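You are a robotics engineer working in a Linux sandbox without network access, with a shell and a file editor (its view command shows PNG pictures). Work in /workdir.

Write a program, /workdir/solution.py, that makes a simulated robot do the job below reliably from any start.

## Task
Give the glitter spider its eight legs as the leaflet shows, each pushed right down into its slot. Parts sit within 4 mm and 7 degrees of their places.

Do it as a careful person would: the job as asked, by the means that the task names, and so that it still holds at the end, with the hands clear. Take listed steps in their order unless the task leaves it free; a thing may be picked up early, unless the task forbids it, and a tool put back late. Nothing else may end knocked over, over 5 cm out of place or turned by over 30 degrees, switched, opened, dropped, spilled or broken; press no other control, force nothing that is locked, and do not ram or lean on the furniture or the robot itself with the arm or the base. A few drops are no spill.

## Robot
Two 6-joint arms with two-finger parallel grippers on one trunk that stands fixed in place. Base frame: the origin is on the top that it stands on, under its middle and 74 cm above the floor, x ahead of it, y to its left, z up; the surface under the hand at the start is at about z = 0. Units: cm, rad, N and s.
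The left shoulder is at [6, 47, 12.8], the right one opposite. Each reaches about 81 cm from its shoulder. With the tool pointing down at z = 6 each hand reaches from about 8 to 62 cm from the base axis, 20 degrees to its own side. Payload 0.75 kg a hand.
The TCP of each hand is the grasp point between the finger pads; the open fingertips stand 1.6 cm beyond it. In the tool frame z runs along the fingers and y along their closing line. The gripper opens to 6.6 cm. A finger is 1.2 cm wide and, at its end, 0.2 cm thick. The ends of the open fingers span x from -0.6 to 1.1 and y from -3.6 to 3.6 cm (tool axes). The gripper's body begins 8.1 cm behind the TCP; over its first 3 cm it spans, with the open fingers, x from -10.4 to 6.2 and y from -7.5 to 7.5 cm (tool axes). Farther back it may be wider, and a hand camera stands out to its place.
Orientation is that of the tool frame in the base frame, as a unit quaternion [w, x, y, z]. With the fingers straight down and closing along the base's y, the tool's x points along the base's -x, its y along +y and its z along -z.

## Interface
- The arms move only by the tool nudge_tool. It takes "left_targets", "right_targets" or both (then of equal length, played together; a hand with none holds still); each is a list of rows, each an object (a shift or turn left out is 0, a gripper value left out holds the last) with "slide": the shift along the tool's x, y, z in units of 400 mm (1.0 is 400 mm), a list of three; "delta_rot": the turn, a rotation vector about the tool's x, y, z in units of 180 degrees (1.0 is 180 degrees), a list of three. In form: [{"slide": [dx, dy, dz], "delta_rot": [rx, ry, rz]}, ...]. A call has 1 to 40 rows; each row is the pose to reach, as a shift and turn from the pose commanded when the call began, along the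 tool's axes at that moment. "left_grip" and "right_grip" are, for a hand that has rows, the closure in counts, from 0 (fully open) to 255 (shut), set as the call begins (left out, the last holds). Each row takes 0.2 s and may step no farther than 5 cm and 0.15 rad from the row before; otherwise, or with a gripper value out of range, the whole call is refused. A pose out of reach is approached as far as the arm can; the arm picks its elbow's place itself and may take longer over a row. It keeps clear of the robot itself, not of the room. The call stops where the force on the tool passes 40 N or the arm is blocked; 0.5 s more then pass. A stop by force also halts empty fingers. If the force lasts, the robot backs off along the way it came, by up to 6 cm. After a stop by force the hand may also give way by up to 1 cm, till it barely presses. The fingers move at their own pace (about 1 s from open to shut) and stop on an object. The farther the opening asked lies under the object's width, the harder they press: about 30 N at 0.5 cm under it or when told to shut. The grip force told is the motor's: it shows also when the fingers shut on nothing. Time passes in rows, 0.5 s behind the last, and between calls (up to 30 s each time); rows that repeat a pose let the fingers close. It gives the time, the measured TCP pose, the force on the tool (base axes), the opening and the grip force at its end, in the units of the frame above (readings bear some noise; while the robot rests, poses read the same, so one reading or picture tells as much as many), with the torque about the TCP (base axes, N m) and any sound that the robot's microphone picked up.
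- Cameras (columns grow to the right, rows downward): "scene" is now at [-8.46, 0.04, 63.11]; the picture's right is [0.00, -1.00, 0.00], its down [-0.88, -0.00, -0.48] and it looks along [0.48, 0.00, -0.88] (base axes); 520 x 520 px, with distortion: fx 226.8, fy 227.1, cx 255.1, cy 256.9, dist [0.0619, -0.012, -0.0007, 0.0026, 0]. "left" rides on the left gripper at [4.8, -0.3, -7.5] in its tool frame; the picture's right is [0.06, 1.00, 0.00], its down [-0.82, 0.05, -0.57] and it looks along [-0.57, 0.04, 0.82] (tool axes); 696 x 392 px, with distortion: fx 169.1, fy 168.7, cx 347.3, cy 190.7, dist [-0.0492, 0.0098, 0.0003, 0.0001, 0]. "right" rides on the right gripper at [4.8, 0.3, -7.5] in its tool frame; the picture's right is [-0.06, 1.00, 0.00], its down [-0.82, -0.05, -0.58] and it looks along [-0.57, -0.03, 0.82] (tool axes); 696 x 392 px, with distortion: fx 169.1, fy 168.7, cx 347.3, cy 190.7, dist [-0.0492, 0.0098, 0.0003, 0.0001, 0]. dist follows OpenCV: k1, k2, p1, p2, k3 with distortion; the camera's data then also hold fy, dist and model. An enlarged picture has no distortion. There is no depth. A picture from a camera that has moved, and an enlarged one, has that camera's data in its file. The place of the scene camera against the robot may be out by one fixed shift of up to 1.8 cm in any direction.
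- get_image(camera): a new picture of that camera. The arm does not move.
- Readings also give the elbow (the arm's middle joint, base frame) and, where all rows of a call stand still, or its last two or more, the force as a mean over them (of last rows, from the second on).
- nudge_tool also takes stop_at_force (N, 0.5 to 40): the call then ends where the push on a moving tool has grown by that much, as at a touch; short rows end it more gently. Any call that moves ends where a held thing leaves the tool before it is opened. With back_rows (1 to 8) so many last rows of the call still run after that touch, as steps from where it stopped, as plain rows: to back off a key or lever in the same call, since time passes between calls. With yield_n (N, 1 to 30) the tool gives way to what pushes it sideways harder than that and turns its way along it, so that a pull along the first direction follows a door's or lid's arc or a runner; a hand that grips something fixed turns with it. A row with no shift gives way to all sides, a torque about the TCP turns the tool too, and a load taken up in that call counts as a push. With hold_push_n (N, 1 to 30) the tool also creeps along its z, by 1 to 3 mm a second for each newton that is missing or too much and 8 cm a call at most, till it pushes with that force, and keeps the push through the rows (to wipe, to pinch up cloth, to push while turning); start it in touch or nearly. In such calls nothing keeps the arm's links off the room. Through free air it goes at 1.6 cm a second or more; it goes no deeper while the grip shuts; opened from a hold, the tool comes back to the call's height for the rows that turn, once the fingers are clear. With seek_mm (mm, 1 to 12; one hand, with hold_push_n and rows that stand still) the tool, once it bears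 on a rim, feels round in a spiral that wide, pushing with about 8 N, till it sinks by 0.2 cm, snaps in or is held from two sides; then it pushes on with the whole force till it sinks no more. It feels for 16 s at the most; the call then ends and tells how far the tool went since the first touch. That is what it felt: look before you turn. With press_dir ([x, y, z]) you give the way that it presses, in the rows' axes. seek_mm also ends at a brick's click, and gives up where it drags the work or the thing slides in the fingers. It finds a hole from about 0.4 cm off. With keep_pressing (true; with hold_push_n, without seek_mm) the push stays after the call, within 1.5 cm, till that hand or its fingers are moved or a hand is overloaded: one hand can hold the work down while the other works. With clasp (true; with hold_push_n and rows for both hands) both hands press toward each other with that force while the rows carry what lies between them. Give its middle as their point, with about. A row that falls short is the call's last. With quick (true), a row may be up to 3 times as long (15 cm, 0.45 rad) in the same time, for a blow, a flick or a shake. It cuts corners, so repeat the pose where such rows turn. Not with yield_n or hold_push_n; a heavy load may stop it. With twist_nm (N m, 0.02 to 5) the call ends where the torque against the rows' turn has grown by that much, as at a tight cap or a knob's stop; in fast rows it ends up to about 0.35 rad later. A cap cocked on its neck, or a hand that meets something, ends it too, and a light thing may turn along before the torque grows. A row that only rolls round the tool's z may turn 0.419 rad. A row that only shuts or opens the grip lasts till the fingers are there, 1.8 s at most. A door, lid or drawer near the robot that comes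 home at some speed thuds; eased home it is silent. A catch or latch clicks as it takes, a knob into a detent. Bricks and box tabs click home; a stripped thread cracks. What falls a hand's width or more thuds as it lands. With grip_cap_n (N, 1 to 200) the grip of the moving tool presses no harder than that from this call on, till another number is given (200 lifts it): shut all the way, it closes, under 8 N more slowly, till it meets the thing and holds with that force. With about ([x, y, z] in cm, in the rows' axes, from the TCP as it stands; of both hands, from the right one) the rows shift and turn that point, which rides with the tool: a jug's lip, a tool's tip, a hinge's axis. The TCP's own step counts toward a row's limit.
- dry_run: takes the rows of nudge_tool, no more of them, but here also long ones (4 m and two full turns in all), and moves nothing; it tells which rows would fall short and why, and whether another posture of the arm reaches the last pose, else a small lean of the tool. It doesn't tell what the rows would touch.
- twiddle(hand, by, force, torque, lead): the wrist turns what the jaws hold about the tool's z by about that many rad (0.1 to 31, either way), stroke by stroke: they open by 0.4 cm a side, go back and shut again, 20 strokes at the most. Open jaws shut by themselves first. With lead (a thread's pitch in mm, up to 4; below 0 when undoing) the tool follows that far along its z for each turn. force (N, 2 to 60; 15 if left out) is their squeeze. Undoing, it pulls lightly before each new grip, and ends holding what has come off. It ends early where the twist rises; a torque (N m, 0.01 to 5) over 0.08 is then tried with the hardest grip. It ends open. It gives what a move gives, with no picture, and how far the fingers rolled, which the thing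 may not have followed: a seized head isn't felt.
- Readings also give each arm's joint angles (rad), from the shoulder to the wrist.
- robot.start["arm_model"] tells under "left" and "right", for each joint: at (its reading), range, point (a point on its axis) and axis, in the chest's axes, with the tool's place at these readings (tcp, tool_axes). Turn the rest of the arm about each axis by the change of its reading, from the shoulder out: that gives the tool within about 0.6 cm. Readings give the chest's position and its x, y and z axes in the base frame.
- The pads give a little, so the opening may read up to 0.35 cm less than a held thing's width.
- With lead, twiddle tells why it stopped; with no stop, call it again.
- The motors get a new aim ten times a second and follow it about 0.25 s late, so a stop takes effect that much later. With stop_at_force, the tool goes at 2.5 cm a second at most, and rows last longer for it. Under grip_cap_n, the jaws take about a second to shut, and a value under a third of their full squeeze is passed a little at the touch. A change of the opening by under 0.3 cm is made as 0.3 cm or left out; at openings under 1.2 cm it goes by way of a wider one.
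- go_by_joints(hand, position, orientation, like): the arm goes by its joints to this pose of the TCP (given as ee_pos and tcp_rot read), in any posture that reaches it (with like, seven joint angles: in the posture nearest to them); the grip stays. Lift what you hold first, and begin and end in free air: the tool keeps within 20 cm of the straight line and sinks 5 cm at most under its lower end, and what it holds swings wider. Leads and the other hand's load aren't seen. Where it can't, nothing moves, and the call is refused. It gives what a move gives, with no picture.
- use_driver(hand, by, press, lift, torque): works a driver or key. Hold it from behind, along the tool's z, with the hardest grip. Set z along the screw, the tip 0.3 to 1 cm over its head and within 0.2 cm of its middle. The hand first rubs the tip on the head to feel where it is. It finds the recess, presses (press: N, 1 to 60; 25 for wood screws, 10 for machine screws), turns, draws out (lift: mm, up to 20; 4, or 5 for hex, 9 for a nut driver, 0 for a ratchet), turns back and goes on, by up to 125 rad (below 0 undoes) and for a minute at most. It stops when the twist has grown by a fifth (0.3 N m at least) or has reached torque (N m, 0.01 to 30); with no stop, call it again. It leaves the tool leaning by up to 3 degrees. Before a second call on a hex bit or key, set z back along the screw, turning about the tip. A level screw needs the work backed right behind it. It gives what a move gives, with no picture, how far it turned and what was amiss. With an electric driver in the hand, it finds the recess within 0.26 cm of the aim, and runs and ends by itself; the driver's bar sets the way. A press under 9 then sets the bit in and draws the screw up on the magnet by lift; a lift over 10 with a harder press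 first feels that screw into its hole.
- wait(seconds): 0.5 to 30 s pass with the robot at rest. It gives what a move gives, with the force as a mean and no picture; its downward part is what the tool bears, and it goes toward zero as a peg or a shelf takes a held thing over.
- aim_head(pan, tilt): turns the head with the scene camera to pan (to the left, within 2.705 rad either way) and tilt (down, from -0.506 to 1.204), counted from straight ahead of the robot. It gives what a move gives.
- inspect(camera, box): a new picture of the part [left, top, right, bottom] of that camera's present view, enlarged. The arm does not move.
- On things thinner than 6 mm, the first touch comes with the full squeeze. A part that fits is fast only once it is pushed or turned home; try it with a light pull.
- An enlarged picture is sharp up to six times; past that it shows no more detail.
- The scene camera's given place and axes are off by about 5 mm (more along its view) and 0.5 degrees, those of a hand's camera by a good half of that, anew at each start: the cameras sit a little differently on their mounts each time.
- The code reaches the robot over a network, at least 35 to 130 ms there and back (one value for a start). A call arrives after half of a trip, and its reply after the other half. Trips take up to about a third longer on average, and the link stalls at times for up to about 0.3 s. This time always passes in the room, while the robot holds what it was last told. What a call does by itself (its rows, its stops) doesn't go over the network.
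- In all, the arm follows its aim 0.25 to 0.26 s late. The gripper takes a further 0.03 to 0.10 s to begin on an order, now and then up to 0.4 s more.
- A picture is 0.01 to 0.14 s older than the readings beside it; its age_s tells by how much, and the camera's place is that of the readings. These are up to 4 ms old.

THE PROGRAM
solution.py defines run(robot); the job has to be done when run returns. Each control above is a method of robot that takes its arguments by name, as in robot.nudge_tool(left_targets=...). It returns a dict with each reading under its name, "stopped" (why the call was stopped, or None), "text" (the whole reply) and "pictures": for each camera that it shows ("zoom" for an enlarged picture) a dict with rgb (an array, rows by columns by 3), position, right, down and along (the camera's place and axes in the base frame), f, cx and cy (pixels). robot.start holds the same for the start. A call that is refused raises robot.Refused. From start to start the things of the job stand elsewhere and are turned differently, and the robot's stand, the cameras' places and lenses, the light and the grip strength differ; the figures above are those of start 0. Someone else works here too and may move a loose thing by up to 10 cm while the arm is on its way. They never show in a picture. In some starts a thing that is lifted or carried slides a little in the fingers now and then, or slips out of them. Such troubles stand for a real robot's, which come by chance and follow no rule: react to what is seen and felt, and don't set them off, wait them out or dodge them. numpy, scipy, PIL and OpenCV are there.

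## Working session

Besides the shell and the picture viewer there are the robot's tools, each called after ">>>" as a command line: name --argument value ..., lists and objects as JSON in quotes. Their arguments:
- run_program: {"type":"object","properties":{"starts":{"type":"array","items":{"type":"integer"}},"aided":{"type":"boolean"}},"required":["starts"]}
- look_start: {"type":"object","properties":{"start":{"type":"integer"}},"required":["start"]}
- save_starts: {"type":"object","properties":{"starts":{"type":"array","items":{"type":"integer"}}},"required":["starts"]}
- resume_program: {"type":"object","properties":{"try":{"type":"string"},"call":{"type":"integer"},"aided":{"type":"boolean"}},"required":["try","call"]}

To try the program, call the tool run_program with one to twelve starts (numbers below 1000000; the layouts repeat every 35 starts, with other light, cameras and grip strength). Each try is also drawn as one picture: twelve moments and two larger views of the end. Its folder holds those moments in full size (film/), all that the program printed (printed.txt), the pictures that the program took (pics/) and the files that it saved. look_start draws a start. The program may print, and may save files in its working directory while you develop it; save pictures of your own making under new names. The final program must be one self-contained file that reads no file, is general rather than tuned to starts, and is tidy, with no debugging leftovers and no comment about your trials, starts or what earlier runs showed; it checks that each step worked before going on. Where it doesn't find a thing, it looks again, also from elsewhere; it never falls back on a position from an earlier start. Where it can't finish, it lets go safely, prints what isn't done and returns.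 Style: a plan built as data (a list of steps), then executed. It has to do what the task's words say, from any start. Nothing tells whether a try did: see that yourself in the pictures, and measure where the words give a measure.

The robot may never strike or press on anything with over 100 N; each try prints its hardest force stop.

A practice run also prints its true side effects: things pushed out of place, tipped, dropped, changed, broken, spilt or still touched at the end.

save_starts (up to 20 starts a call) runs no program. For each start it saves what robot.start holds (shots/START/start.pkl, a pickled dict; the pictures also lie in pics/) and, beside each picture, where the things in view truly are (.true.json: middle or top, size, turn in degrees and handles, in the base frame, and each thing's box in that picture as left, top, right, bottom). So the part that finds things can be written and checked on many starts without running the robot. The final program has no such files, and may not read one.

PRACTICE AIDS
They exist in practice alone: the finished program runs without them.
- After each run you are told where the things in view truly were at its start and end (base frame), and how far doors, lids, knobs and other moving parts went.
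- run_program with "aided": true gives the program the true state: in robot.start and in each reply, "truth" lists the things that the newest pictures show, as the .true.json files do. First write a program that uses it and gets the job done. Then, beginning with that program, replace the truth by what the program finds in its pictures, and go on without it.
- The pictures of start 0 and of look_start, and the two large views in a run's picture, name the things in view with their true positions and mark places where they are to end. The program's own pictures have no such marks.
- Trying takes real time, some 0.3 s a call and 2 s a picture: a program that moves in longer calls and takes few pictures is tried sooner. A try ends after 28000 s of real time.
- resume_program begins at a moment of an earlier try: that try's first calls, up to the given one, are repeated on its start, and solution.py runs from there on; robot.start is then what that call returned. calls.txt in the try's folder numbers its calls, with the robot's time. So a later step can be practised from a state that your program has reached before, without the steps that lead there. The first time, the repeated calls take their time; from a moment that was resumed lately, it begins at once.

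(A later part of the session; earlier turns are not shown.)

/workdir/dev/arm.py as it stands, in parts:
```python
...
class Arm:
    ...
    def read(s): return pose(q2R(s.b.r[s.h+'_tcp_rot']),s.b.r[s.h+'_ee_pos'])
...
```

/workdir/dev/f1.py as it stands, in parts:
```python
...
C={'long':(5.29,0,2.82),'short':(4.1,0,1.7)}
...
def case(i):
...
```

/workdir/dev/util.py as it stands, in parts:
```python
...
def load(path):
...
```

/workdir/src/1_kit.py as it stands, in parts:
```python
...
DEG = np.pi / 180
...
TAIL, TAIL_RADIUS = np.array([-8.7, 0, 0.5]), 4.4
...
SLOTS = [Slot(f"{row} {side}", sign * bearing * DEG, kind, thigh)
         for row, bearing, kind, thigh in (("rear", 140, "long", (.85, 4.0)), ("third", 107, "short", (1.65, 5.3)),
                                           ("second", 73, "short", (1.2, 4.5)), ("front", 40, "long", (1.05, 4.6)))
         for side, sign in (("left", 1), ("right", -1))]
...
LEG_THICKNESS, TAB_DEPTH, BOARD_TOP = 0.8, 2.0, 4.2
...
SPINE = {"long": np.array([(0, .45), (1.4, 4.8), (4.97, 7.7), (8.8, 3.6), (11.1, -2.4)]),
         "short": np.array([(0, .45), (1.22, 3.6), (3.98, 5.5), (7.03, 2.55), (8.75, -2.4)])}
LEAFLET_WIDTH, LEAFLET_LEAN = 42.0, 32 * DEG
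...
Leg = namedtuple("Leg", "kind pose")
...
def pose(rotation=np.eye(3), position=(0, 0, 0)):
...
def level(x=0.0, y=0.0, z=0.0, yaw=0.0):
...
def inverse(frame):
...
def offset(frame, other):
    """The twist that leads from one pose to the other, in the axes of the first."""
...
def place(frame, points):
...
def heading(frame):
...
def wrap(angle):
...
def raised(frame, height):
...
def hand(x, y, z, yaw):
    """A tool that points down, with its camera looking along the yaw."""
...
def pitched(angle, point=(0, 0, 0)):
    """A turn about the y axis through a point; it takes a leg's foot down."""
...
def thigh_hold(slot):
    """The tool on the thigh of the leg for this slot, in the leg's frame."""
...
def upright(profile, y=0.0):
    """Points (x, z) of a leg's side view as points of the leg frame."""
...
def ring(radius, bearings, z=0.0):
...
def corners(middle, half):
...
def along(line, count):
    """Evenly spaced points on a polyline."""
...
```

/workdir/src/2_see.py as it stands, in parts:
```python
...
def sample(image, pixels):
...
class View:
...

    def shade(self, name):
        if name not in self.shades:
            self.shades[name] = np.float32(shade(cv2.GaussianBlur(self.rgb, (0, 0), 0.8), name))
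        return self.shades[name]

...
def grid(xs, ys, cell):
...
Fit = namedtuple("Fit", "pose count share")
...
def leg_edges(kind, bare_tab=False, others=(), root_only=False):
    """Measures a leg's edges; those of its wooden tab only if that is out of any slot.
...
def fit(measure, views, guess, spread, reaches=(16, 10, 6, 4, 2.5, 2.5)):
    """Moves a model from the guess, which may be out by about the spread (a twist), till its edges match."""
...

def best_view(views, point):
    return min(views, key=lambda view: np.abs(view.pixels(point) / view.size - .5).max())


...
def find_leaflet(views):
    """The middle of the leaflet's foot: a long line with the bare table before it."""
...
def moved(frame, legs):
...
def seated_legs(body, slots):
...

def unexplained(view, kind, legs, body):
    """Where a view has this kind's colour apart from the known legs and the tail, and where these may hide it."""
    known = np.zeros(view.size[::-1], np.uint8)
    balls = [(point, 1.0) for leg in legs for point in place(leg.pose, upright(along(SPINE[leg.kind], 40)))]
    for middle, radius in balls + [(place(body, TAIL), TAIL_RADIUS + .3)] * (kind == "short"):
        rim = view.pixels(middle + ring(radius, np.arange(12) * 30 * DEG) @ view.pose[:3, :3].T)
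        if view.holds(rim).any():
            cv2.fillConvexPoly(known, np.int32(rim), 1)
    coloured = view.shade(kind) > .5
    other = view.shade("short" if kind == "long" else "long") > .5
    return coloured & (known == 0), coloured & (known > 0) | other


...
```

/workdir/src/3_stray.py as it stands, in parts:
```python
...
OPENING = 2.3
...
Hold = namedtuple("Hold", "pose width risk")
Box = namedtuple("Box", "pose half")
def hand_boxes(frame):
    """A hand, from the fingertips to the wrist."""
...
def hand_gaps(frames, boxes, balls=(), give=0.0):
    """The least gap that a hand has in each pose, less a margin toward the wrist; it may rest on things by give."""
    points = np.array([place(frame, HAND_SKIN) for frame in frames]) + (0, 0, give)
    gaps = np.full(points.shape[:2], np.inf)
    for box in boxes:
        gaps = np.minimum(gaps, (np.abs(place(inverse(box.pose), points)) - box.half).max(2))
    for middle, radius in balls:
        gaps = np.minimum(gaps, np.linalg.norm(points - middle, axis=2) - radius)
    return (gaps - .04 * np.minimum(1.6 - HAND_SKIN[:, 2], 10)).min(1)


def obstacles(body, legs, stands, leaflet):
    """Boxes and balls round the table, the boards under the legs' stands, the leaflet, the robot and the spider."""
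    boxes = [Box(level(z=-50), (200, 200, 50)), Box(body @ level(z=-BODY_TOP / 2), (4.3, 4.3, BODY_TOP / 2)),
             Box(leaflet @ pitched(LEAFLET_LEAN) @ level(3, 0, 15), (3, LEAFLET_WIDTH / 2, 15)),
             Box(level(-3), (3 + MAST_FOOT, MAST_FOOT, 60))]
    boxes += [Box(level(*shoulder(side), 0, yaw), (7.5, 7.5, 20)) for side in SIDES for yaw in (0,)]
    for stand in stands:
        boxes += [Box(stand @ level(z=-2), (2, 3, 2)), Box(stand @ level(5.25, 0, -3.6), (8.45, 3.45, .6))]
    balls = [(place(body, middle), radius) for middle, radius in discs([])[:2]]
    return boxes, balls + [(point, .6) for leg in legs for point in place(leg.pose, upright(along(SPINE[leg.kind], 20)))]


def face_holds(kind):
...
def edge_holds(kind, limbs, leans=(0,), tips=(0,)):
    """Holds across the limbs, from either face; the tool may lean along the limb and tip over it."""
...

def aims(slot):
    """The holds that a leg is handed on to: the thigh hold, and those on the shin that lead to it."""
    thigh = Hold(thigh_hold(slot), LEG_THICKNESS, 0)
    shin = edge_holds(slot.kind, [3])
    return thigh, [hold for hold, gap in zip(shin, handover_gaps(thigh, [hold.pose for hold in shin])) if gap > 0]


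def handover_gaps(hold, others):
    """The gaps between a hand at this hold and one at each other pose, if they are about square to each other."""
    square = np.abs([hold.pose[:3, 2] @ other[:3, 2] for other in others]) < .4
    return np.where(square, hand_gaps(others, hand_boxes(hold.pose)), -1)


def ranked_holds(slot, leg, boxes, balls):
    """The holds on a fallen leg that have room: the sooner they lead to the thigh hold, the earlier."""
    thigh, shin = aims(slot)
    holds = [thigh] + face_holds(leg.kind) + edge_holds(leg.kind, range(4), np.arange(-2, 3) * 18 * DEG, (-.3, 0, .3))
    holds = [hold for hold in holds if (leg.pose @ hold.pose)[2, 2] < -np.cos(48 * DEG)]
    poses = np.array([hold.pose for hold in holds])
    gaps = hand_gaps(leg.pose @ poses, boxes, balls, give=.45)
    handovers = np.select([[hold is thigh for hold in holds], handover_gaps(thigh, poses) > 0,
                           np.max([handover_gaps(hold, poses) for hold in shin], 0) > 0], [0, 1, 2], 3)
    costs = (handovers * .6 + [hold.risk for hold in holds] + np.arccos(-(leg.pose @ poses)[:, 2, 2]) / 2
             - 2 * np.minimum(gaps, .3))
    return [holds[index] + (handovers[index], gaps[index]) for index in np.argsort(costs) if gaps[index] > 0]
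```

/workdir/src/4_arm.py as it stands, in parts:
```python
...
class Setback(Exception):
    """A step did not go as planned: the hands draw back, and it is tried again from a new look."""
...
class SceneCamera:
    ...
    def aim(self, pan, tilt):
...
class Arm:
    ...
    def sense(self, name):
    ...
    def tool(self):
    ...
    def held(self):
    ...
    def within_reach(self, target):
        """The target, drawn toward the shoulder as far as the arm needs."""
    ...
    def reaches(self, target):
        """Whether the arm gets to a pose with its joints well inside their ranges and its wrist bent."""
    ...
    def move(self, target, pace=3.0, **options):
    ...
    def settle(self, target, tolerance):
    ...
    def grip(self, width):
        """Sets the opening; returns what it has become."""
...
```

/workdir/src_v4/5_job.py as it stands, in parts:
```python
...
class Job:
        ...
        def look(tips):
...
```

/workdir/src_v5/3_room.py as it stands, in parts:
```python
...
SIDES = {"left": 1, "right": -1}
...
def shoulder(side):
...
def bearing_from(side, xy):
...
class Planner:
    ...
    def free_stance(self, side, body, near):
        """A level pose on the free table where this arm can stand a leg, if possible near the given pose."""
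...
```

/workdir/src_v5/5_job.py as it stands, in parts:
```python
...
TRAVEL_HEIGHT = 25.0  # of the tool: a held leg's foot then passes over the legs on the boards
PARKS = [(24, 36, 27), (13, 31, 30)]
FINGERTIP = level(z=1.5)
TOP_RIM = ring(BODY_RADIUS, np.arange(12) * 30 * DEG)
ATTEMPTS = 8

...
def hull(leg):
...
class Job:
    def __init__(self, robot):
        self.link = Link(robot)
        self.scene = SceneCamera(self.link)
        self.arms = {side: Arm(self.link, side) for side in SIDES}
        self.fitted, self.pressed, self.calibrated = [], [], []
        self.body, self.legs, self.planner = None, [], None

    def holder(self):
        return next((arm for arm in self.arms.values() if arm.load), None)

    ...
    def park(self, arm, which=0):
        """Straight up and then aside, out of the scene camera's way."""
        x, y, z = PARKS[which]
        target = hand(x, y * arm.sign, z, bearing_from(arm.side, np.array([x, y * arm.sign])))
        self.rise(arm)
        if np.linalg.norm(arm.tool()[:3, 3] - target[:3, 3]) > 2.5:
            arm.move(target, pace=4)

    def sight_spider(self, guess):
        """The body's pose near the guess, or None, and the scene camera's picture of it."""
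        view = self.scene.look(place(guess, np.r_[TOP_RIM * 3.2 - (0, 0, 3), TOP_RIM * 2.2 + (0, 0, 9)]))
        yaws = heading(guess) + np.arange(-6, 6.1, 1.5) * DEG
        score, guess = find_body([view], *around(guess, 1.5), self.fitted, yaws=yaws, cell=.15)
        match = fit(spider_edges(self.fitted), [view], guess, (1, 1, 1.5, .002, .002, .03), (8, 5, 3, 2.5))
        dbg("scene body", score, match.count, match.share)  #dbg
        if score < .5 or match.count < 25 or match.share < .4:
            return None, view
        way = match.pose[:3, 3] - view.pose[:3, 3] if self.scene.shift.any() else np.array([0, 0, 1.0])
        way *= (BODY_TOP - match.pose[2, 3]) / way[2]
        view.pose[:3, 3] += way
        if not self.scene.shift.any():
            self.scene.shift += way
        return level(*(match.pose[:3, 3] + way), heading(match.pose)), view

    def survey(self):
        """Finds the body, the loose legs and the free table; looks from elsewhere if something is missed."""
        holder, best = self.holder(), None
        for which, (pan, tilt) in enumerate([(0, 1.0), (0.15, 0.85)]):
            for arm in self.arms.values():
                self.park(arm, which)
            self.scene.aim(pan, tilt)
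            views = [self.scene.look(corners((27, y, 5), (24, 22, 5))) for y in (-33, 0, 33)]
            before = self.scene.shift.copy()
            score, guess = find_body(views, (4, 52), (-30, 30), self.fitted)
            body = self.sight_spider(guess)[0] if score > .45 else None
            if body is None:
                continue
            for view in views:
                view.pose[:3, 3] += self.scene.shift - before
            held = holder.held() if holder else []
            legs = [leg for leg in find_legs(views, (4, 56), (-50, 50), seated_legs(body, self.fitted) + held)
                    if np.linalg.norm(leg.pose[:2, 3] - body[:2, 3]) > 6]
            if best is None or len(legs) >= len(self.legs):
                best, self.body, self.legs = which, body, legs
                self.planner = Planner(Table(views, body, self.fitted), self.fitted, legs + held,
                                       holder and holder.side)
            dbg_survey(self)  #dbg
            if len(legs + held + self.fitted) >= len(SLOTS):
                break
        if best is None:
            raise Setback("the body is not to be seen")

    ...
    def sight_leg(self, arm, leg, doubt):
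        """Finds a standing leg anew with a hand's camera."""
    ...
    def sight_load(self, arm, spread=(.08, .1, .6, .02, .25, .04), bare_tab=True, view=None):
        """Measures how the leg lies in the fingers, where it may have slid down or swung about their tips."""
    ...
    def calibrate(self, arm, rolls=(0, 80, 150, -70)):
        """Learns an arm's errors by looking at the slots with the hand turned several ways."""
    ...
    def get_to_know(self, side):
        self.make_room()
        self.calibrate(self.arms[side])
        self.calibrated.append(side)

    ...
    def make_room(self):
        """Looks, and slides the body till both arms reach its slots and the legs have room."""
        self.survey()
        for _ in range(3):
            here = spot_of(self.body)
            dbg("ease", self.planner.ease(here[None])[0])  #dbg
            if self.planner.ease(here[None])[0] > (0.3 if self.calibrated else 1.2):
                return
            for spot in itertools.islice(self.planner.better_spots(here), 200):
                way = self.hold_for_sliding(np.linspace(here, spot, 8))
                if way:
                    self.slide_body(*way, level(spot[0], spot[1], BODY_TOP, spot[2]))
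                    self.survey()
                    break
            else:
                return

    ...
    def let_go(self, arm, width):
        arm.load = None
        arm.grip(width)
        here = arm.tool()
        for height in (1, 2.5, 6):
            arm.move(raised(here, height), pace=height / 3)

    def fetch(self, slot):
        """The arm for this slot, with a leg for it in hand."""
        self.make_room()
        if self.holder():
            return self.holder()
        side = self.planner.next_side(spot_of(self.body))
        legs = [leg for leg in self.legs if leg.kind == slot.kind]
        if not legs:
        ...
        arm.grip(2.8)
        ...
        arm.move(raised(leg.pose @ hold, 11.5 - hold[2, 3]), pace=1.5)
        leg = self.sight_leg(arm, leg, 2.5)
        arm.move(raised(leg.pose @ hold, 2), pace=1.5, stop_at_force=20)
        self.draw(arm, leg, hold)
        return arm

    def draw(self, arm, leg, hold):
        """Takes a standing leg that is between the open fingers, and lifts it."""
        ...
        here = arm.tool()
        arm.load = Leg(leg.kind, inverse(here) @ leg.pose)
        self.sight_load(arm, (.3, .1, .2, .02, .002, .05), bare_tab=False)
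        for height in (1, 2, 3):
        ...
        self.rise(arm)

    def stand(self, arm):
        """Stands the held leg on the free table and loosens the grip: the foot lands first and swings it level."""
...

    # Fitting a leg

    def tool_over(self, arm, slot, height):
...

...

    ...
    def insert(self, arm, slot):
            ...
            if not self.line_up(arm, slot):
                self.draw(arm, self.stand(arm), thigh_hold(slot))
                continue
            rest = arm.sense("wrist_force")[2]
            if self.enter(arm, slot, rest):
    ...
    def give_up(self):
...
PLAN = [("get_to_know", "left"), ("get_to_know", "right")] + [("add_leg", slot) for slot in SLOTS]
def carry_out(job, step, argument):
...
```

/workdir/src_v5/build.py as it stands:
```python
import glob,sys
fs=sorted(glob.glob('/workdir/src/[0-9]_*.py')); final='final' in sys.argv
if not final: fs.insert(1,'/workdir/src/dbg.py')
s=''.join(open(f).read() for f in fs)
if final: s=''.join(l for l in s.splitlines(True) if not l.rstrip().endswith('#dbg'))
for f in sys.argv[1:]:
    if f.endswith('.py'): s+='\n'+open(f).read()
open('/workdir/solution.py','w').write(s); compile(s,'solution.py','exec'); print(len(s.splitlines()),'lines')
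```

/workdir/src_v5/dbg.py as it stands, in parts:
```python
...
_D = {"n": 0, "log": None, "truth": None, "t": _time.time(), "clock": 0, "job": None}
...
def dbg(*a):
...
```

```bash
cd /workdir && python3 - <<'E'
p='src/3_stray.py'; s=open(p).read()
a=s.index('def aims(slot):')
s=s[:a]+'''def aims(slot):
    """The holds that a leg is handed on to: first the thigh hold, then those on the shin, which lead to it."""
    return [Hold(thigh_hold(slot), LEG_THICKNESS, 0)] + edge_holds(slot.kind, [3])


def handover_margins(hold, others):
    """Above zero for each other pose at which a hand is clear of one at this hold, and about square to it."""
    return np.minimum(hand_gaps(others, hand_boxes(hold.pose)), 1.8 - 4 * np.abs(others[:, :3, 2] @ hold.pose[:3, 2]))


def ranked_holds(slot, leg, boxes, balls):
    """The holds on a fallen leg that have room: the sooner and surer they lead to the thigh hold, the earlier."""
    thigh, *shin = aims(slot)
    holds = [thigh] + face_holds(leg.kind) + edge_holds(leg.kind, range(4), np.arange(-2, 3) * 18 * DEG, (-.3, 0, .3))
    holds = [hold for hold in holds if (leg.pose @ hold.pose)[2, 2] < -np.cos(48 * DEG)]
    poses = np.array([hold.pose for hold in holds])
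    gaps = hand_gaps(leg.pose @ poses, boxes, balls, give=.45)
    handovers = np.select([[hold is thigh for hold in holds], handover_margins(thigh, poses) > .3,
                           np.max([handover_margins(hold, poses) for hold in shin], 0) > .3], [0, 1, 2], 2.5)
    costs = (.6 * handovers + [hold.risk for hold in holds] + np.arccos(-(leg.pose @ poses)[:, 2, 2]) / 2
             - 3 * np.minimum(gaps, .3))
    dbg("holds", [(handovers[i], round(gaps[i], 1), round(holds[i].risk, 1)) for i in np.argsort(costs)[:2]])  #dbg
    return [holds[index] for index in np.argsort(costs) if gaps[index] > -.8]


def meetings(given, taken, sign):
    """Poses of a leg in the air at which two hands lean toward each other, the giving one from this side."""
    z, y = -given[:3, 2] - taken[:3, 2], sign * (taken[:3, 2] - given[:3, 2])
    axes = np.array([axis / np.linalg.norm(axis) for axis in (np.cross(y, z), y, z)])
    centred = pose(axes) @ level(*-(given[:3, 3] + taken[:3, 3]) / 2)
    return [level(24, 0, 25, yaw * DEG) @ pitched(-pitch * DEG) @ centred for yaw in (0, 20, -20) for pitch in (15, 0, 25)]


'''
s=s.replace('''Box(level(*shoulder(side), 0, yaw), (7.5, 7.5, 20)) for side in SIDES for yaw in (0,)]''','''Box(level(*shoulder(side)), (7, 7, 20)) for side in SIDES]''')
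open(p,'w').write(s)

p='src/2_see.py'; s=open(p).read()
a=s.index('def unexplained(')
s=s[:a]+'''def distance_between(leg, other):
    """How far two legs' middle lines are apart where they are farthest."""
    return np.linalg.norm(place(leg.pose, upright(SPINE[leg.kind])) - place(other.pose, upright(SPINE[other.kind])),
                          axis=1).max()


def unexplained(view, kind, known):
    """Where a view has this kind's colour apart from the known things, and where these may hide it."""
    covered = np.zeros(view.size[::-1], np.uint8)
    balls = [(point, 1.0) for leg in known.legs for point in place(leg.pose, upright(along(SPINE[leg.kind], 40)))]
    balls += [(place(known.body, TAIL), TAIL_RADIUS + .3)] * (kind == "short")
    patches = [middle + ring(radius, np.arange(12) * 30 * DEG) @ view.pose[:3, :3].T for middle, radius in balls]
    patches += [place(known.leaflet @ pitched(LEAFLET_LEAN), corners((0, y, z), (0, 1.5, 1.5)))
                for y in np.arange(-21, 22, 3) for z in np.arange(2.5, 30, 3)]
    for pixels in map(view.pixels, patches):
        if view.holds(pixels).any():
            cv2.fillConvexPoly(covered, cv2.convexHull(np.int32(pixels)), 1)
    coloured = view.shade(kind) > .5
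    other = view.shade("short" if kind == "long" else "long") > .5
    return coloured & (covered == 0), coloured & (covered > 0) | other


def stray_spots(views, kind, known):
    """Places on the table with unexplained colour, those with the most first."""
    cells, amount = grid((-12, 62), (-64, 64), .25) + (0, 0, 1.5), 0
    for view in views:
        pixels = view.pixels(cells)
        loose = sample(np.float32(unexplained(view, kind, known)[0]), pixels) * view.holds(pixels)
        amount = np.maximum(amount, cv2.GaussianBlur(np.float32(loose), (0, 0), 14))
    spots = []
    while amount.max() > .015 and len(spots) < 3:
        i, j = np.unravel_index(amount.argmax(), amount.shape)
        dbg("spot", cells[i, j], amount.max())  #dbg
        spots.append(cells[i, j])
        cv2.circle(amount, (int(j), int(i)), 40, 0, -1)
    return spots


def stray_guesses(views, kind, known, spot):
    """A few legs near the spot whose middle lines lie on unexplained colour in all views.

    Random poses on that colour climb toward it, while the worst are dropped and the steps get finer.
    """
    random, middle = np.random.default_rng(0), upright(SPINE[kind]).mean(0)
    spine = upright(along(SPINE[kind], 20)) - middle
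    cells = random.uniform((spot[0] - 12, spot[1] - 12, 0), (spot[0] + 12, spot[1] + 12, 12), (200000, 3))
    maps, votes = [], 0
    for view in views:
        loose, hidden = unexplained(view, kind, known)
        votes = votes + loose[view.cells(cells)] * view.holds(view.pixels(cells))
        maps.append((cv2.distanceTransform(np.uint8(~loose), cv2.DIST_L2, 3), hidden))
    if votes.max() < 2:
        return []

    def merit(turns, places, slack):
        points = spine @ turns.transpose(0, 2, 1) + places[:, None]
        total, count = 0, 1e-6
        for view, (gaps, hidden) in zip(views, maps):
            index, shown = view.cells(points), view.holds(view.pixels(points))
            gap = gaps[index] * np.linalg.norm(points - view.pose[:3, 3], axis=2) / view.focal[0]
            total, count = total + shown * np.maximum(1 - gap / slack, .4 * hidden[index]), count + shown
        return (total / count).mean(1) - np.maximum(-points[..., 2].min(1), 0)

    turns = Rotation.random(5000, random).as_matrix()
    places = random.choice(cells[votes >= 2], len(turns))
    places -= (turns @ random.choice(spine, len(turns))[..., None])[..., 0]
    for slack, rounds, kept in ((3, 6, 1500), (2, 16, 500), (1, 30, 200), (.5, 50, 200)):
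        scores = merit(turns, places, slack)
        for _ in range(rounds):
            size = slack * random.uniform(.05, .5, (len(turns), 1))
            new_turns = Rotation.from_rotvec(random.normal(size=places.shape) * size / 4).as_matrix() @ turns
            new_places = places + random.normal(size=places.shape) * size
            new_scores = merit(new_turns, new_places, slack)
            won = new_scores >= scores
            turns[won], places[won], scores[won] = new_turns[won], new_places[won], new_scores[won]
        best = np.argsort(-scores)[:kept]
        turns, places, scores = turns[best], places[best], scores[best]
    guesses = []
    for turn, at in zip(turns[scores > .5], places[scores > .5]):
        guess = Leg(kind, pose(turn, at) @ level(*-middle))
        if all(distance_between(guess, other) > 2 for other in guesses + known.legs):
            guesses.append(guess)
    dbg("guesses", len(guesses), scores[0])  #dbg
    return guesses[:6]


def fit_stray(views, leg, known, doubt, reaches):
    measure = leg_edges(leg.kind, True, moved(inverse(leg.pose), known.legs))
    return fit(measure, views, leg.pose, doubt * np.array([1, 1, 1, .2, .2, .2]), reaches)


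'''
s=s.replace('''    def shade(self, name):''','''    def cells(self, points):
        """The rows and columns of the pixels nearest to these points."""
        return tuple(np.moveaxis(np.int32(np.clip(np.rint(self.pixels(points)), 0, self.size - 1)), -1, 0)[::-1])

    def shade(self, name):''')
s=s.replace('''def best_view(views, point):''','''# All that a fallen leg is told from and taken from among; stands are the poses that legs have had in the boards.
Known = namedtuple("Known", "body legs stands leaflet")


def best_view(views, point):''')
open(p,'w').write(s)

p='src/3_stray.py'; s=open(p).read()
s=s.replace('def obstacles(body, legs, stands, leaflet):','def obstacles(known):').replace('''the robot and the spider."""
''','''the robot and the spider."""
    body, legs, stands, leaflet = known
''')
s=s.replace("def ranked_holds(slot, leg, boxes, balls):","def ranked_holds(slot, leg, known):").replace("hand_gaps(leg.pose @ poses, boxes, balls, give=.45)","hand_gaps(leg.pose @ poses, *obstacles(known), give=.45)")
open(p,'w').write(s)

p='src/5_job.py'; s=open(p).read()
s=s.replace("FINGERTIP = level(z=1.5)\n","")
s=s.replace("PARKS = [(24, 36, 27), (13, 31, 30)]","OUTLOOKS = [((24, 36, 27), (0, 1.0)), ((13, 31, 30), (.15, .85))]  # where the hands wait, the head's pan and tilt")
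s=s.replace("ATTEMPTS = 8","ATTEMPTS = 10")
s=s.replace("x, y, z = PARKS[which]","x, y, z = OUTLOOKS[which][0]")
s=s.replace('''        for which, (pan, tilt) in enumerate([(0, 1.0), (0.15, 0.85)]):
            for arm in self.arms.values():
                self.park(arm, which)
            self.scene.aim(pan, tilt)
''','''        for which in range(len(OUTLOOKS)):
            self.clear_view(which)
''')
s=s.replace('''    def sight_spider(self, guess):''','''    def clear_view(self, which):
        for arm in self.arms.values():
            self.park(arm, which)
        self.scene.aim(*OUTLOOKS[which][1])

    def sight_spider(self, guess):''')
s=s.replace('''                    if np.linalg.norm(leg.pose[:2, 3] - body[:2, 3]) > 6]''','''                    if np.linalg.norm(leg.pose[:2, 3] - body[:2, 3]) > 6
                    and all(distance_between(leg, other) > 2 for other in self.doubted)]''')
s=s.replace('''        self.body, self.legs, self.planner = None, [], None
''','''        self.body, self.legs, self.planner = None, [], None
        self.stands, self.doubted = [], []  # where legs stood in the boards, and legs that a hand did not find standing
        self.makeshift = False  # whether the leg in hand is held otherwise than by the thigh hold
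''')
s=s.replace('''        self.make_room()
        self.calibrate(self.arms[side])
''','''        self.survey()
        self.make_room()
        self.calibrate(self.arms[side])
''')
s=s.replace('''        """Looks, and slides the body till both arms reach its slots and the legs have room."""
        self.survey()
''','''        """Slides the body till both arms reach its slots and the legs have room."""
''')
s=s.replace('''        for height in (1, 2.5, 6):
            arm.move(raised(here, height), pace=height / 3)
''','''        for back in (1, 2.5, 6):
            arm.move(here @ level(z=-back), pace=back / 3)
''')
s=s.replace('''        """The arm for this slot, with a leg for it in hand."""
        self.make_room()
        if self.holder():
''','''        """The arm for this slot, with a leg for it held by the thigh."""
        self.survey()
        self.stands = self.stands or [leg.pose for leg in self.legs]
        spare = sum(leg.kind == slot.kind for leg in self.legs + self.fitted) - len(SLOTS) // 2
        if spare < 0 and not self.holder():
            self.retrieve(slot)
            self.survey()
        while self.holder() and self.makeshift:
            self.hand_over(slot)
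            self.survey()
        self.make_room()
        if self.holder():
''')
s=s.replace('''        leg = self.sight_leg(arm, leg, 2.5)
        arm.move(raised(leg.pose @ hold, 2), pace=1.5, stop_at_force=20)
        self.draw(arm, leg, hold)
        return arm
''','''        self.doubted.append(leg)
        leg = self.sight_leg(arm, leg, 2.5)
        arm.move(raised(leg.pose @ hold, 2), pace=1.5, stop_at_force=20)
        self.draw(arm, leg, hold)
        return arm
''')
s=s.replace('''        arm.load = Leg(leg.kind, inverse(here) @ leg.pose)
        self.sight_load(arm, (.3''','''        arm.load, self.makeshift = Leg(leg.kind, inverse(here) @ leg.pose), False
        self.sight_load(arm, (.3''')
s=s.replace('''    # Fitting a leg
''','''    # Getting back a leg that has fallen

    def locate(self, kind, spot, known):
        """The leg that lies near the spot, or None, from a hand's pictures on four sides of it."""
        arm, views = self.arms["left" if spot[1] > 0 else "right"], []
        for x, y in ((-1, -9), (-9, 0), (-1, 9), (5, 0)):
            xy = place(level(*spot, bearing_from(arm.side, spot[:2])), (x, y, 0))[:2]
            for middle in (np.zeros(2), shoulder(arm.side)):
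                xy = middle + (xy - middle) * max(1, 17 / np.linalg.norm(xy - middle))
            arm.move(arm.within_reach(hand(*xy, TRAVEL_HEIGHT, bearing_from(arm.side, xy))))
            views.append(arm.look(corners(spot + (0, 0, 2), (10, 10, 5))))
        matches = [fit_stray(views, guess, known, .7, (14, 10, 6, 4, 2.5))
                   for guess in stray_guesses(views, kind, known, spot)]
        match = max(matches, key=lambda match: match.count, default=Fit(None, 0, 0))
        dbg("located", match.count, match.share, match.count and dbg_stray(Leg(kind, match.pose)))  #dbg
        return Leg(kind, match.pose) if match.count > 80 and match.share > .3 else None

    def retrieve(self, slot):
        """Looks for a leg that is neither in a board nor in the spider, and picks it up if a hand can get at it."""
        self.known = known = Known(self.body, self.legs + seated_legs(self.body, self.fitted), self.stands, None)
        for which in range(len(OUTLOOKS)):
            self.clear_view(which)
            views = [self.scene.look(corners((24, y, 3), (34, 22, 3))) for y in (-42, 0, 42)]
            self.known = known = known._replace(leaflet=find_leaflet(views))
            views += [arm.look(corners((*arm.tool()[:2, 3], 0), (25, 25, 0))) for arm in self.arms.values()]
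            for spot in stray_spots(views, slot.kind, known):
                leg = self.locate(slot.kind, spot, known)
                self.clear_view(which)
                if leg:
                    return self.pick_up(slot, leg)

    def pick_up(self, slot, leg):
        arms = sorted(self.arms.values(), key=lambda arm: -arm.sign * leg.pose[1, 3])
        for hold, arm in itertools.product(ranked_holds(slot, leg, self.known), arms):
            if all(arm.reaches(leg.pose @ hold.pose @ level(z=-back)) for back in (0, 4)):
                start = leg.pose @ hold.pose @ level(z=-14)
                dbg("pick", arm.side, hold.width, hold.risk, (leg.pose @ hold.pose)[:3, 2:].T, hold.pose[:3, 2:].T)  #dbg
                arm.move(arm.within_reach(raised(start, max(0, TRAVEL_HEIGHT - start[2, 3]))))
                self.take(arm, slot, leg, hold)
                here = arm.tool()
                for height in (1, 3):
                    arm.move(raised(here, height), pace=.5)
                return self.rise(arm)

    def sight_stray(self, arm, leg, doubt, views):
        """Finds a leg in any pose anew, from these views and a new one."""
        views.append(arm.look(np.concatenate([hull(leg) + corner for corner in corners(0, doubt / 2)])))
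        if len(views) > 1:
            leg = Leg(leg.kind, fit_stray(views[-1:], leg, self.known, .2, (20, 12, 7, 4)).pose)
        match = fit_stray(views[-2:], leg, self.known, doubt, (40, 24, 14, 8, 4, 2.5)[3 * (len(views) > 1):])
        dbg("sight stray", match.count, match.share, offset(leg.pose, match.pose) * U, dbg_stray(Leg(leg.kind, match.pose)))  #dbg
        if match.count < 40 or match.share < .25:
            raise Setback(f"the {arm.side} hand does not see the fallen leg where it was")
        return Leg(leg.kind, match.pose)

    def take(self, arm, slot, leg, hold):
        """Comes up to a hold along the fingers, looking as it goes, and grips."""
        arm.grip(OPENING)
        try:
            views = []
            for back, doubt in ((14, 1), (7, .5), (2.5, .3)):
                arm.move(arm.within_reach(leg.pose @ hold.pose @ level(z=-back)), pace=1.5, stop_at_force=20)
                leg = self.sight_stray(arm, leg, doubt, views)
            arm.settle(leg.pose @ hold.pose @ level(z=-1.8), .15)
            arm.move(leg.pose @ hold.pose, pace=.4, stop_at_force=20)
            arm.settle(leg.pose @ hold.pose, .25)
            dbg("at stray", offset(leg.pose @ hold.pose, arm.tool()) * U, arm.sense("wrist_force"))  #dbg
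            width = arm.grip(0)
            dbg("width", width, hold.width)  #dbg
            if abs(width - hold.width + .1) > .3:
                raise Setback(f"the fingers closed to {width:.2f} cm, not on the leg")
        except Setback:
            self.let_go(arm, OPENING)
            raise
        arm.load = Leg(leg.kind, inverse(arm.tool()) @ leg.pose)
        self.makeshift = not np.allclose(hold.pose, thigh_hold(slot))
        if not self.makeshift:
            self.sight_load(arm, (.2, .2, .2, .05, .01, .05), bare_tab=False)

    def hand_over(self, slot):
        """Passes the held leg to a better hold of the other hand; where there is none, lays it on the free table."""
        giver, taker = sorted(self.arms.values(), key=lambda arm: not arm.load)
        leg = self.sight_stray(giver, giver.held()[0], .5, [])
        giver.load = Leg(leg.kind, inverse(giver.tool()) @ leg.pose)
        given = inverse(giver.load.pose)
        for hold in aims(slot):
            dbg("margin", handover_margins(hold, given[None])[0])  #dbg
            for meeting in meetings(given, hold.pose, giver.sign) if handover_margins(hold, given[None]) > 0 else ():
                start = meeting @ hold.pose @ level(z=-14)
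                if giver.reaches(meeting @ given) and taker.reaches(meeting @ hold.pose) and taker.reaches(start):
                    giver.move(meeting @ given)
                    taker.move(start)
                    self.take(taker, slot, self.sight_stray(giver, giver.held()[0], .3, []), hold)
                    self.let_go(giver, OPENING + 1)
                    return self.park(giver)
        self.lay_down(giver)
        raise Setback("the leg could not be handed over")

    def lay_down(self, arm):
        self.rise(arm)
        stance = self.planner.free_stance(arm.side, self.body, arm.held()[0].pose)
        turned = hand(0, 0, 0, heading(stance))
        points = place(turned, np.r_[hull(arm.load), FINGERTIP[None, :3, 3]])
        target = level(*place(stance, (4, 0, 0))[:2] - points.mean(0)[:2], -points[:, 2].min()) @ turned
        arm.move(arm.within_reach(raised(target, TRAVEL_HEIGHT - target[2, 3])))
        arm.move(raised(target, 2), pace=1.5, stop_at_force=20)
        arm.move(target, pace=.5)
        self.let_go(arm, OPENING + 1)

    # Fitting a leg
''')
s=s.replace('''                self.stand(arm)
                self.let_go(arm, 2.8)
''','''                self.lay_down(arm)
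''')
open(p,'w').write(s)
p='src/dbg.py'; s=open(p).read()
s+='''def dbg_stray(leg):
    c = place(leg.pose, {"long": (5.29, 0, 2.82), "short": (4.1, 0, 1.7)}[leg.kind])
    ts = sorted([t for t in _D.get("any") or [] if leg.kind in t["name"]], key=lambda t: np.linalg.norm(np.array(t["centre"]) - c))
    return f"at {c} err {c - ts[0]['centre']} tilt {np.degrees(np.arccos(leg.pose[2, 2])):.0f}/{ts[0].get('tilt', 0):.0f}" if ts else ""


'''
open(p,'w').write(s)
E
cat > dev/x2.py <<'E'
def drop(job, slot, rng, how):
    rise = job.rise
    if how == "lift":
        def low(arm):
            if arm.load and not job.makeshift: arm.move(raised(arm.tool(), rng.uniform(0, 13)))
            else: rise(arm)
        job.rise = low
    try:
        arm = job.fetch(slot)
    finally:
        job.rise = rise
    if how == "spider":
        arm.move(arm.within_reach(job.tool_over(arm, slot, 16)))
        arm.move(arm.within_reach(job.tool_over(arm, slot, rng.uniform(3.5, 16))))
    if how == "transit":
        a, b = arm.tool(), arm.within_reach(job.tool_over(arm, slot, 16)); t = rng.uniform(.15, .8)
        arm.move(hand(*(a[:3, 3] * (1 - t) + b[:3, 3] * t), heading(a) + np.pi + t * wrap(heading(b) - heading(a))))
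    dbg("DROP", how, slot.kind, arm.tool()[:3, 3])
    arm.load = None; arm.grip(1.15); arm.grip(1.6)


def run(robot):
    job = Job(robot); _D['job'] = job
    rng = np.random.default_rng(int(abs(robot.start["left_ee_pos"][0] * 1000 + robot.start["right_ee_pos"][1] * 100)))
    chosen = CHOOSE(rng)
    for step, argument in PLAN[:3 + max(chosen)]:
        dbg("==", step, argument)
        if step == "add_leg" and SLOTS.index(argument) in chosen:
            try:
                drop(job, argument, rng, rng.choice(["lift", "lift", "transit", "spider"]))
            except Setback as s:
                dbg("SETBACK in drop", s)
        if not carry_out(job, step, argument):
            dbg("FAILED")
            return job.give_up()
    dbg("DONE")
E
echo 'CHOOSE = lambda rng: [0, 1, 2]' > /tmp/ch.py; python3 src/build.py dev/x2.py /tmp/ch.py
cat > dev/g3.py <<'E'
from f1 import *
import lib
for i in (map(int,sys.argv[1:]) if sys.argv[1:] else range(35)):
    if i in (4,5,16): continue
    D,R,legs,fitted,body,tiles,hands=case(i); t=time.time(); k=D['kind']
    known=Known(body,[l for l in legs if not (np.linalg.norm(place(l.pose,C[l.kind])-D['c'])<2.5 and l.kind==k)]+fitted,[],find_leaflet(tiles))
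    sp=stray_spots(tiles,k,known); d=[round(np.linalg.norm(s[:2]-D['c'][:2])) for s in sp]
    fs=[fit_stray(hands,g,known,.7,(14,10,6,4,2.5)) for g in stray_guesses(hands,k,known,D['c']*[1,1,0])]
    f=max(fs,key=lambda f:f.count,default=None)
    print(i,d,f and (f.count,round(f.share,2),round(np.linalg.norm(place(f.pose,C[k])-D['c']),1)),f'{time.time()-t:.0f}s',end=' | ')
E
cd dev && python3 g3.py
```

```text
1746 lines
0 [5, 5] (509, 0.8, np.float64(1.0)) 2s | 1 [4, 7, 10] (567, 0.74, np.float64(1.1)) 2s | 2 [4, 62, 64] (579, 0.8, np.float64(0.6)) 2s | 3 [2, 10] (250, 0.4, np.float64(1.2)) 2s | 6 [3, 8, 9] (462, 0.58, np.float64(1.2)) 2s | 7 [2] (498, 0.69, np.float64(0.6)) 2s | 8 [35, 9, 7] (304, 0.53, np.float64(1.0)) 2s | 9 [4, 10, 10] (380, 0.75, np.float64(0.6)) 2s | 10 [10, 8, 7] (387, 0.7, np.float64(0.9)) 2s | 11 [2, 8, 57] (449, 0.77, np.float64(0.5)) 2s | 12 [1, 9, 10] (432, 0.62, np.float64(0.4)) 2s | 13 [39, 2, 42] (520, 0.82, np.float64(0.7)) 2s | 14 [22, 2, 35] (577, 0.85, np.float64(0.6)) 2s | 15 [1, 9, 11] (227, 0.38, np.float64(0.7)) 2s | 17 [4, 44, 14] (267, 0.42, np.float64(0.5)) 2s | 18 [0, 10, 10] (461, 0.79, np.float64(0.2)) 2s | 19 [2, 12, 10] (614, 0.78, np.float64(0.3)) 2s | 20 [7, 83, 94] (486, 0.76, np.float64(0.3)) 2s | 21 [1, 10, 10] (383, 0.63, np.float64(1.2)) 2s | 22 [13, 2, 9] (436, 0.63, np.float64(10.9)) 2s | 23 [1, 48, 60] (366, 0.54, np.float64(0.4)) 2s | 24 [4, 8, 11] (311, 0.5, np.float64(0.8)) 2s | 25 [1, 11] (372, 0.52, np.float64(0.6)) 2s | 26 [73, 2, 10] (142, 0.29, np.float64(3.7)) 2s | 27 [2, 12] (462, 0.73, np.float64(0.6)) 2s | 28 [3, 7, 10] (513, 0.74, np.float64(0.4)) 2s | 29 [2, 9, 9] (410, 0.63, np.float64(0.5)) 2s | 30 [4, 7, 8] (417, 0.53, np.float64(0.5)) 2s | 31 [25, 2, 15] (316, 0.52, np.float64(0.5)) 2s | 32 [3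, 9] (441, 0.61, np.float64(1.5)) 2s | 33 [3, 48, 8] (297, 0.45, np.float64(1.6)) 2s | 34 [91, 52, 3] (258, 0.38, np.float64(1.0)) 2s | 
```

```bash
cd /workdir && python3 - <<'E'
p='src/2_see.py'; s=open(p).read()
a=s.index('    patches = [middle + ring'); b=s.index('    coloured = view.shade(kind) > .5')
s=s[:a]+'''    for middle, radius in balls:
        rim = view.pixels(middle + ring(radius, np.arange(12) * 30 * DEG) @ view.pose[:3, :3].T)
        if view.holds(rim).any():
            cv2.fillConvexPoly(covered, np.int32(rim), 1)
'''+s[b:]
a=s.index('def stray_spots('); b=s.index('def stray_guesses(')
s=s[:a]+'''def stray_spots(views, kind, known):
    """Up to three places with unexplained colour, the most first; the leaflet's drawings don't count."""
    cells, amount = grid((-12, 62), (-64, 64), .25) + (0, 0, 2.5), 0
    behind, aside, _ = np.moveaxis(place(inverse(known.leaflet), cells), -1, 0)
    for view in views:
        loose = unexplained(view, kind, known)[0][view.cells(cells)] & view.holds(view.pixels(cells))
        loose &= (behind < -1) | (np.abs(aside) > LEAFLET_WIDTH / 2 + 1.5 * behind)
        amount = np.maximum(amount, cv2.GaussianBlur(np.float32(loose), (0, 0), 14))
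    tops = (amount > .012) & (amount == cv2.dilate(amount, np.ones((61, 61))))
    dbg("spots", cells[tops][np.argsort(-amount[tops])[:3], :2].ravel(), np.sort(amount[tops])[::-1][:3] * 100)  #dbg
    return cells[tops][np.argsort(-amount[tops])[:3]]


'''+s[b:]
s=s.replace("(spot[0] - 12, spot[1] - 12, 0), (spot[0] + 12, spot[1] + 12, 12), (200000, 3))","(*spot[:2] - 13, 0), (*spot[:2] + 13, 13), (200000, 3))")
open(p,'w').write(s)
p='src/5_job.py'; s=open(p).read()
s=s.replace("corners(spot + (0, 0, 2), (10, 10, 5))","corners(spot + (0, 0, 2), (11, 11, 4.5))")
open(p,'w').write(s)
E
python3 src/build.py dev/x2.py /tmp/ch.py; cd dev; python3 g3.py | sed 's/np.float64//g; s/ [0-9]s |/ |/g'
```

```text
1741 lines
0 [4] (515, 0.81, (1.0)) | 1 [4] (567, 0.74, (1.1)) | 2 [4, 61] (580, 0.8, (0.6)) | 3 [2] (258, 0.42, (1.1)) | 6 [3] (463, 0.58, (1.2)) | 7 [2] (511, 0.71, (0.6)) | 8 [35, 8] (302, 0.52, (1.0)) | 9 [3] (380, 0.75, (0.6)) | 10 [9] (387, 0.7, (0.9)) | 11 [1, 56] (448, 0.77, (0.5)) | 12 [2] (433, 0.62, (0.4)) | 13 [38, 1] (517, 0.81, (0.7)) | 14 [22, 3, 35] (577, 0.85, (0.6)) | 15 [1] (179, 0.29, (2.2)) | 17 [2, 44] (256, 0.41, (0.5)) | 18 [1] (459, 0.79, (0.2)) | 19 [2] (612, 0.78, (0.3)) | 20 [5, 82] (489, 0.76, (0.3)) | 21 [1] (407, 0.67, (1.2)) | 22 [13, 2] (438, 0.63, (10.9)) | 23 [1, 48, 59] (366, 0.54, (0.4)) | 24 [4] (311, 0.5, (0.8)) | 25 [0] (373, 0.56, (0.9)) | 26 [72, 3] (300, 0.43, (0.9)) | 27 [1] (120, 0.19, (0.4)) | 28 [2] (528, 0.74, (0.4)) | 29 [2] (413, 0.63, (0.5)) | 30 [4] (416, 0.53, (0.5)) | 31 [24, 3] (265, 0.46, (0.5)) | 32 [3] (443, 0.61, (1.5)) | 33 [4, 48] (303, 0.44, (1.6)) | 34 [90, 52, 2] (260, 0.38, (1.0)) | 
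```

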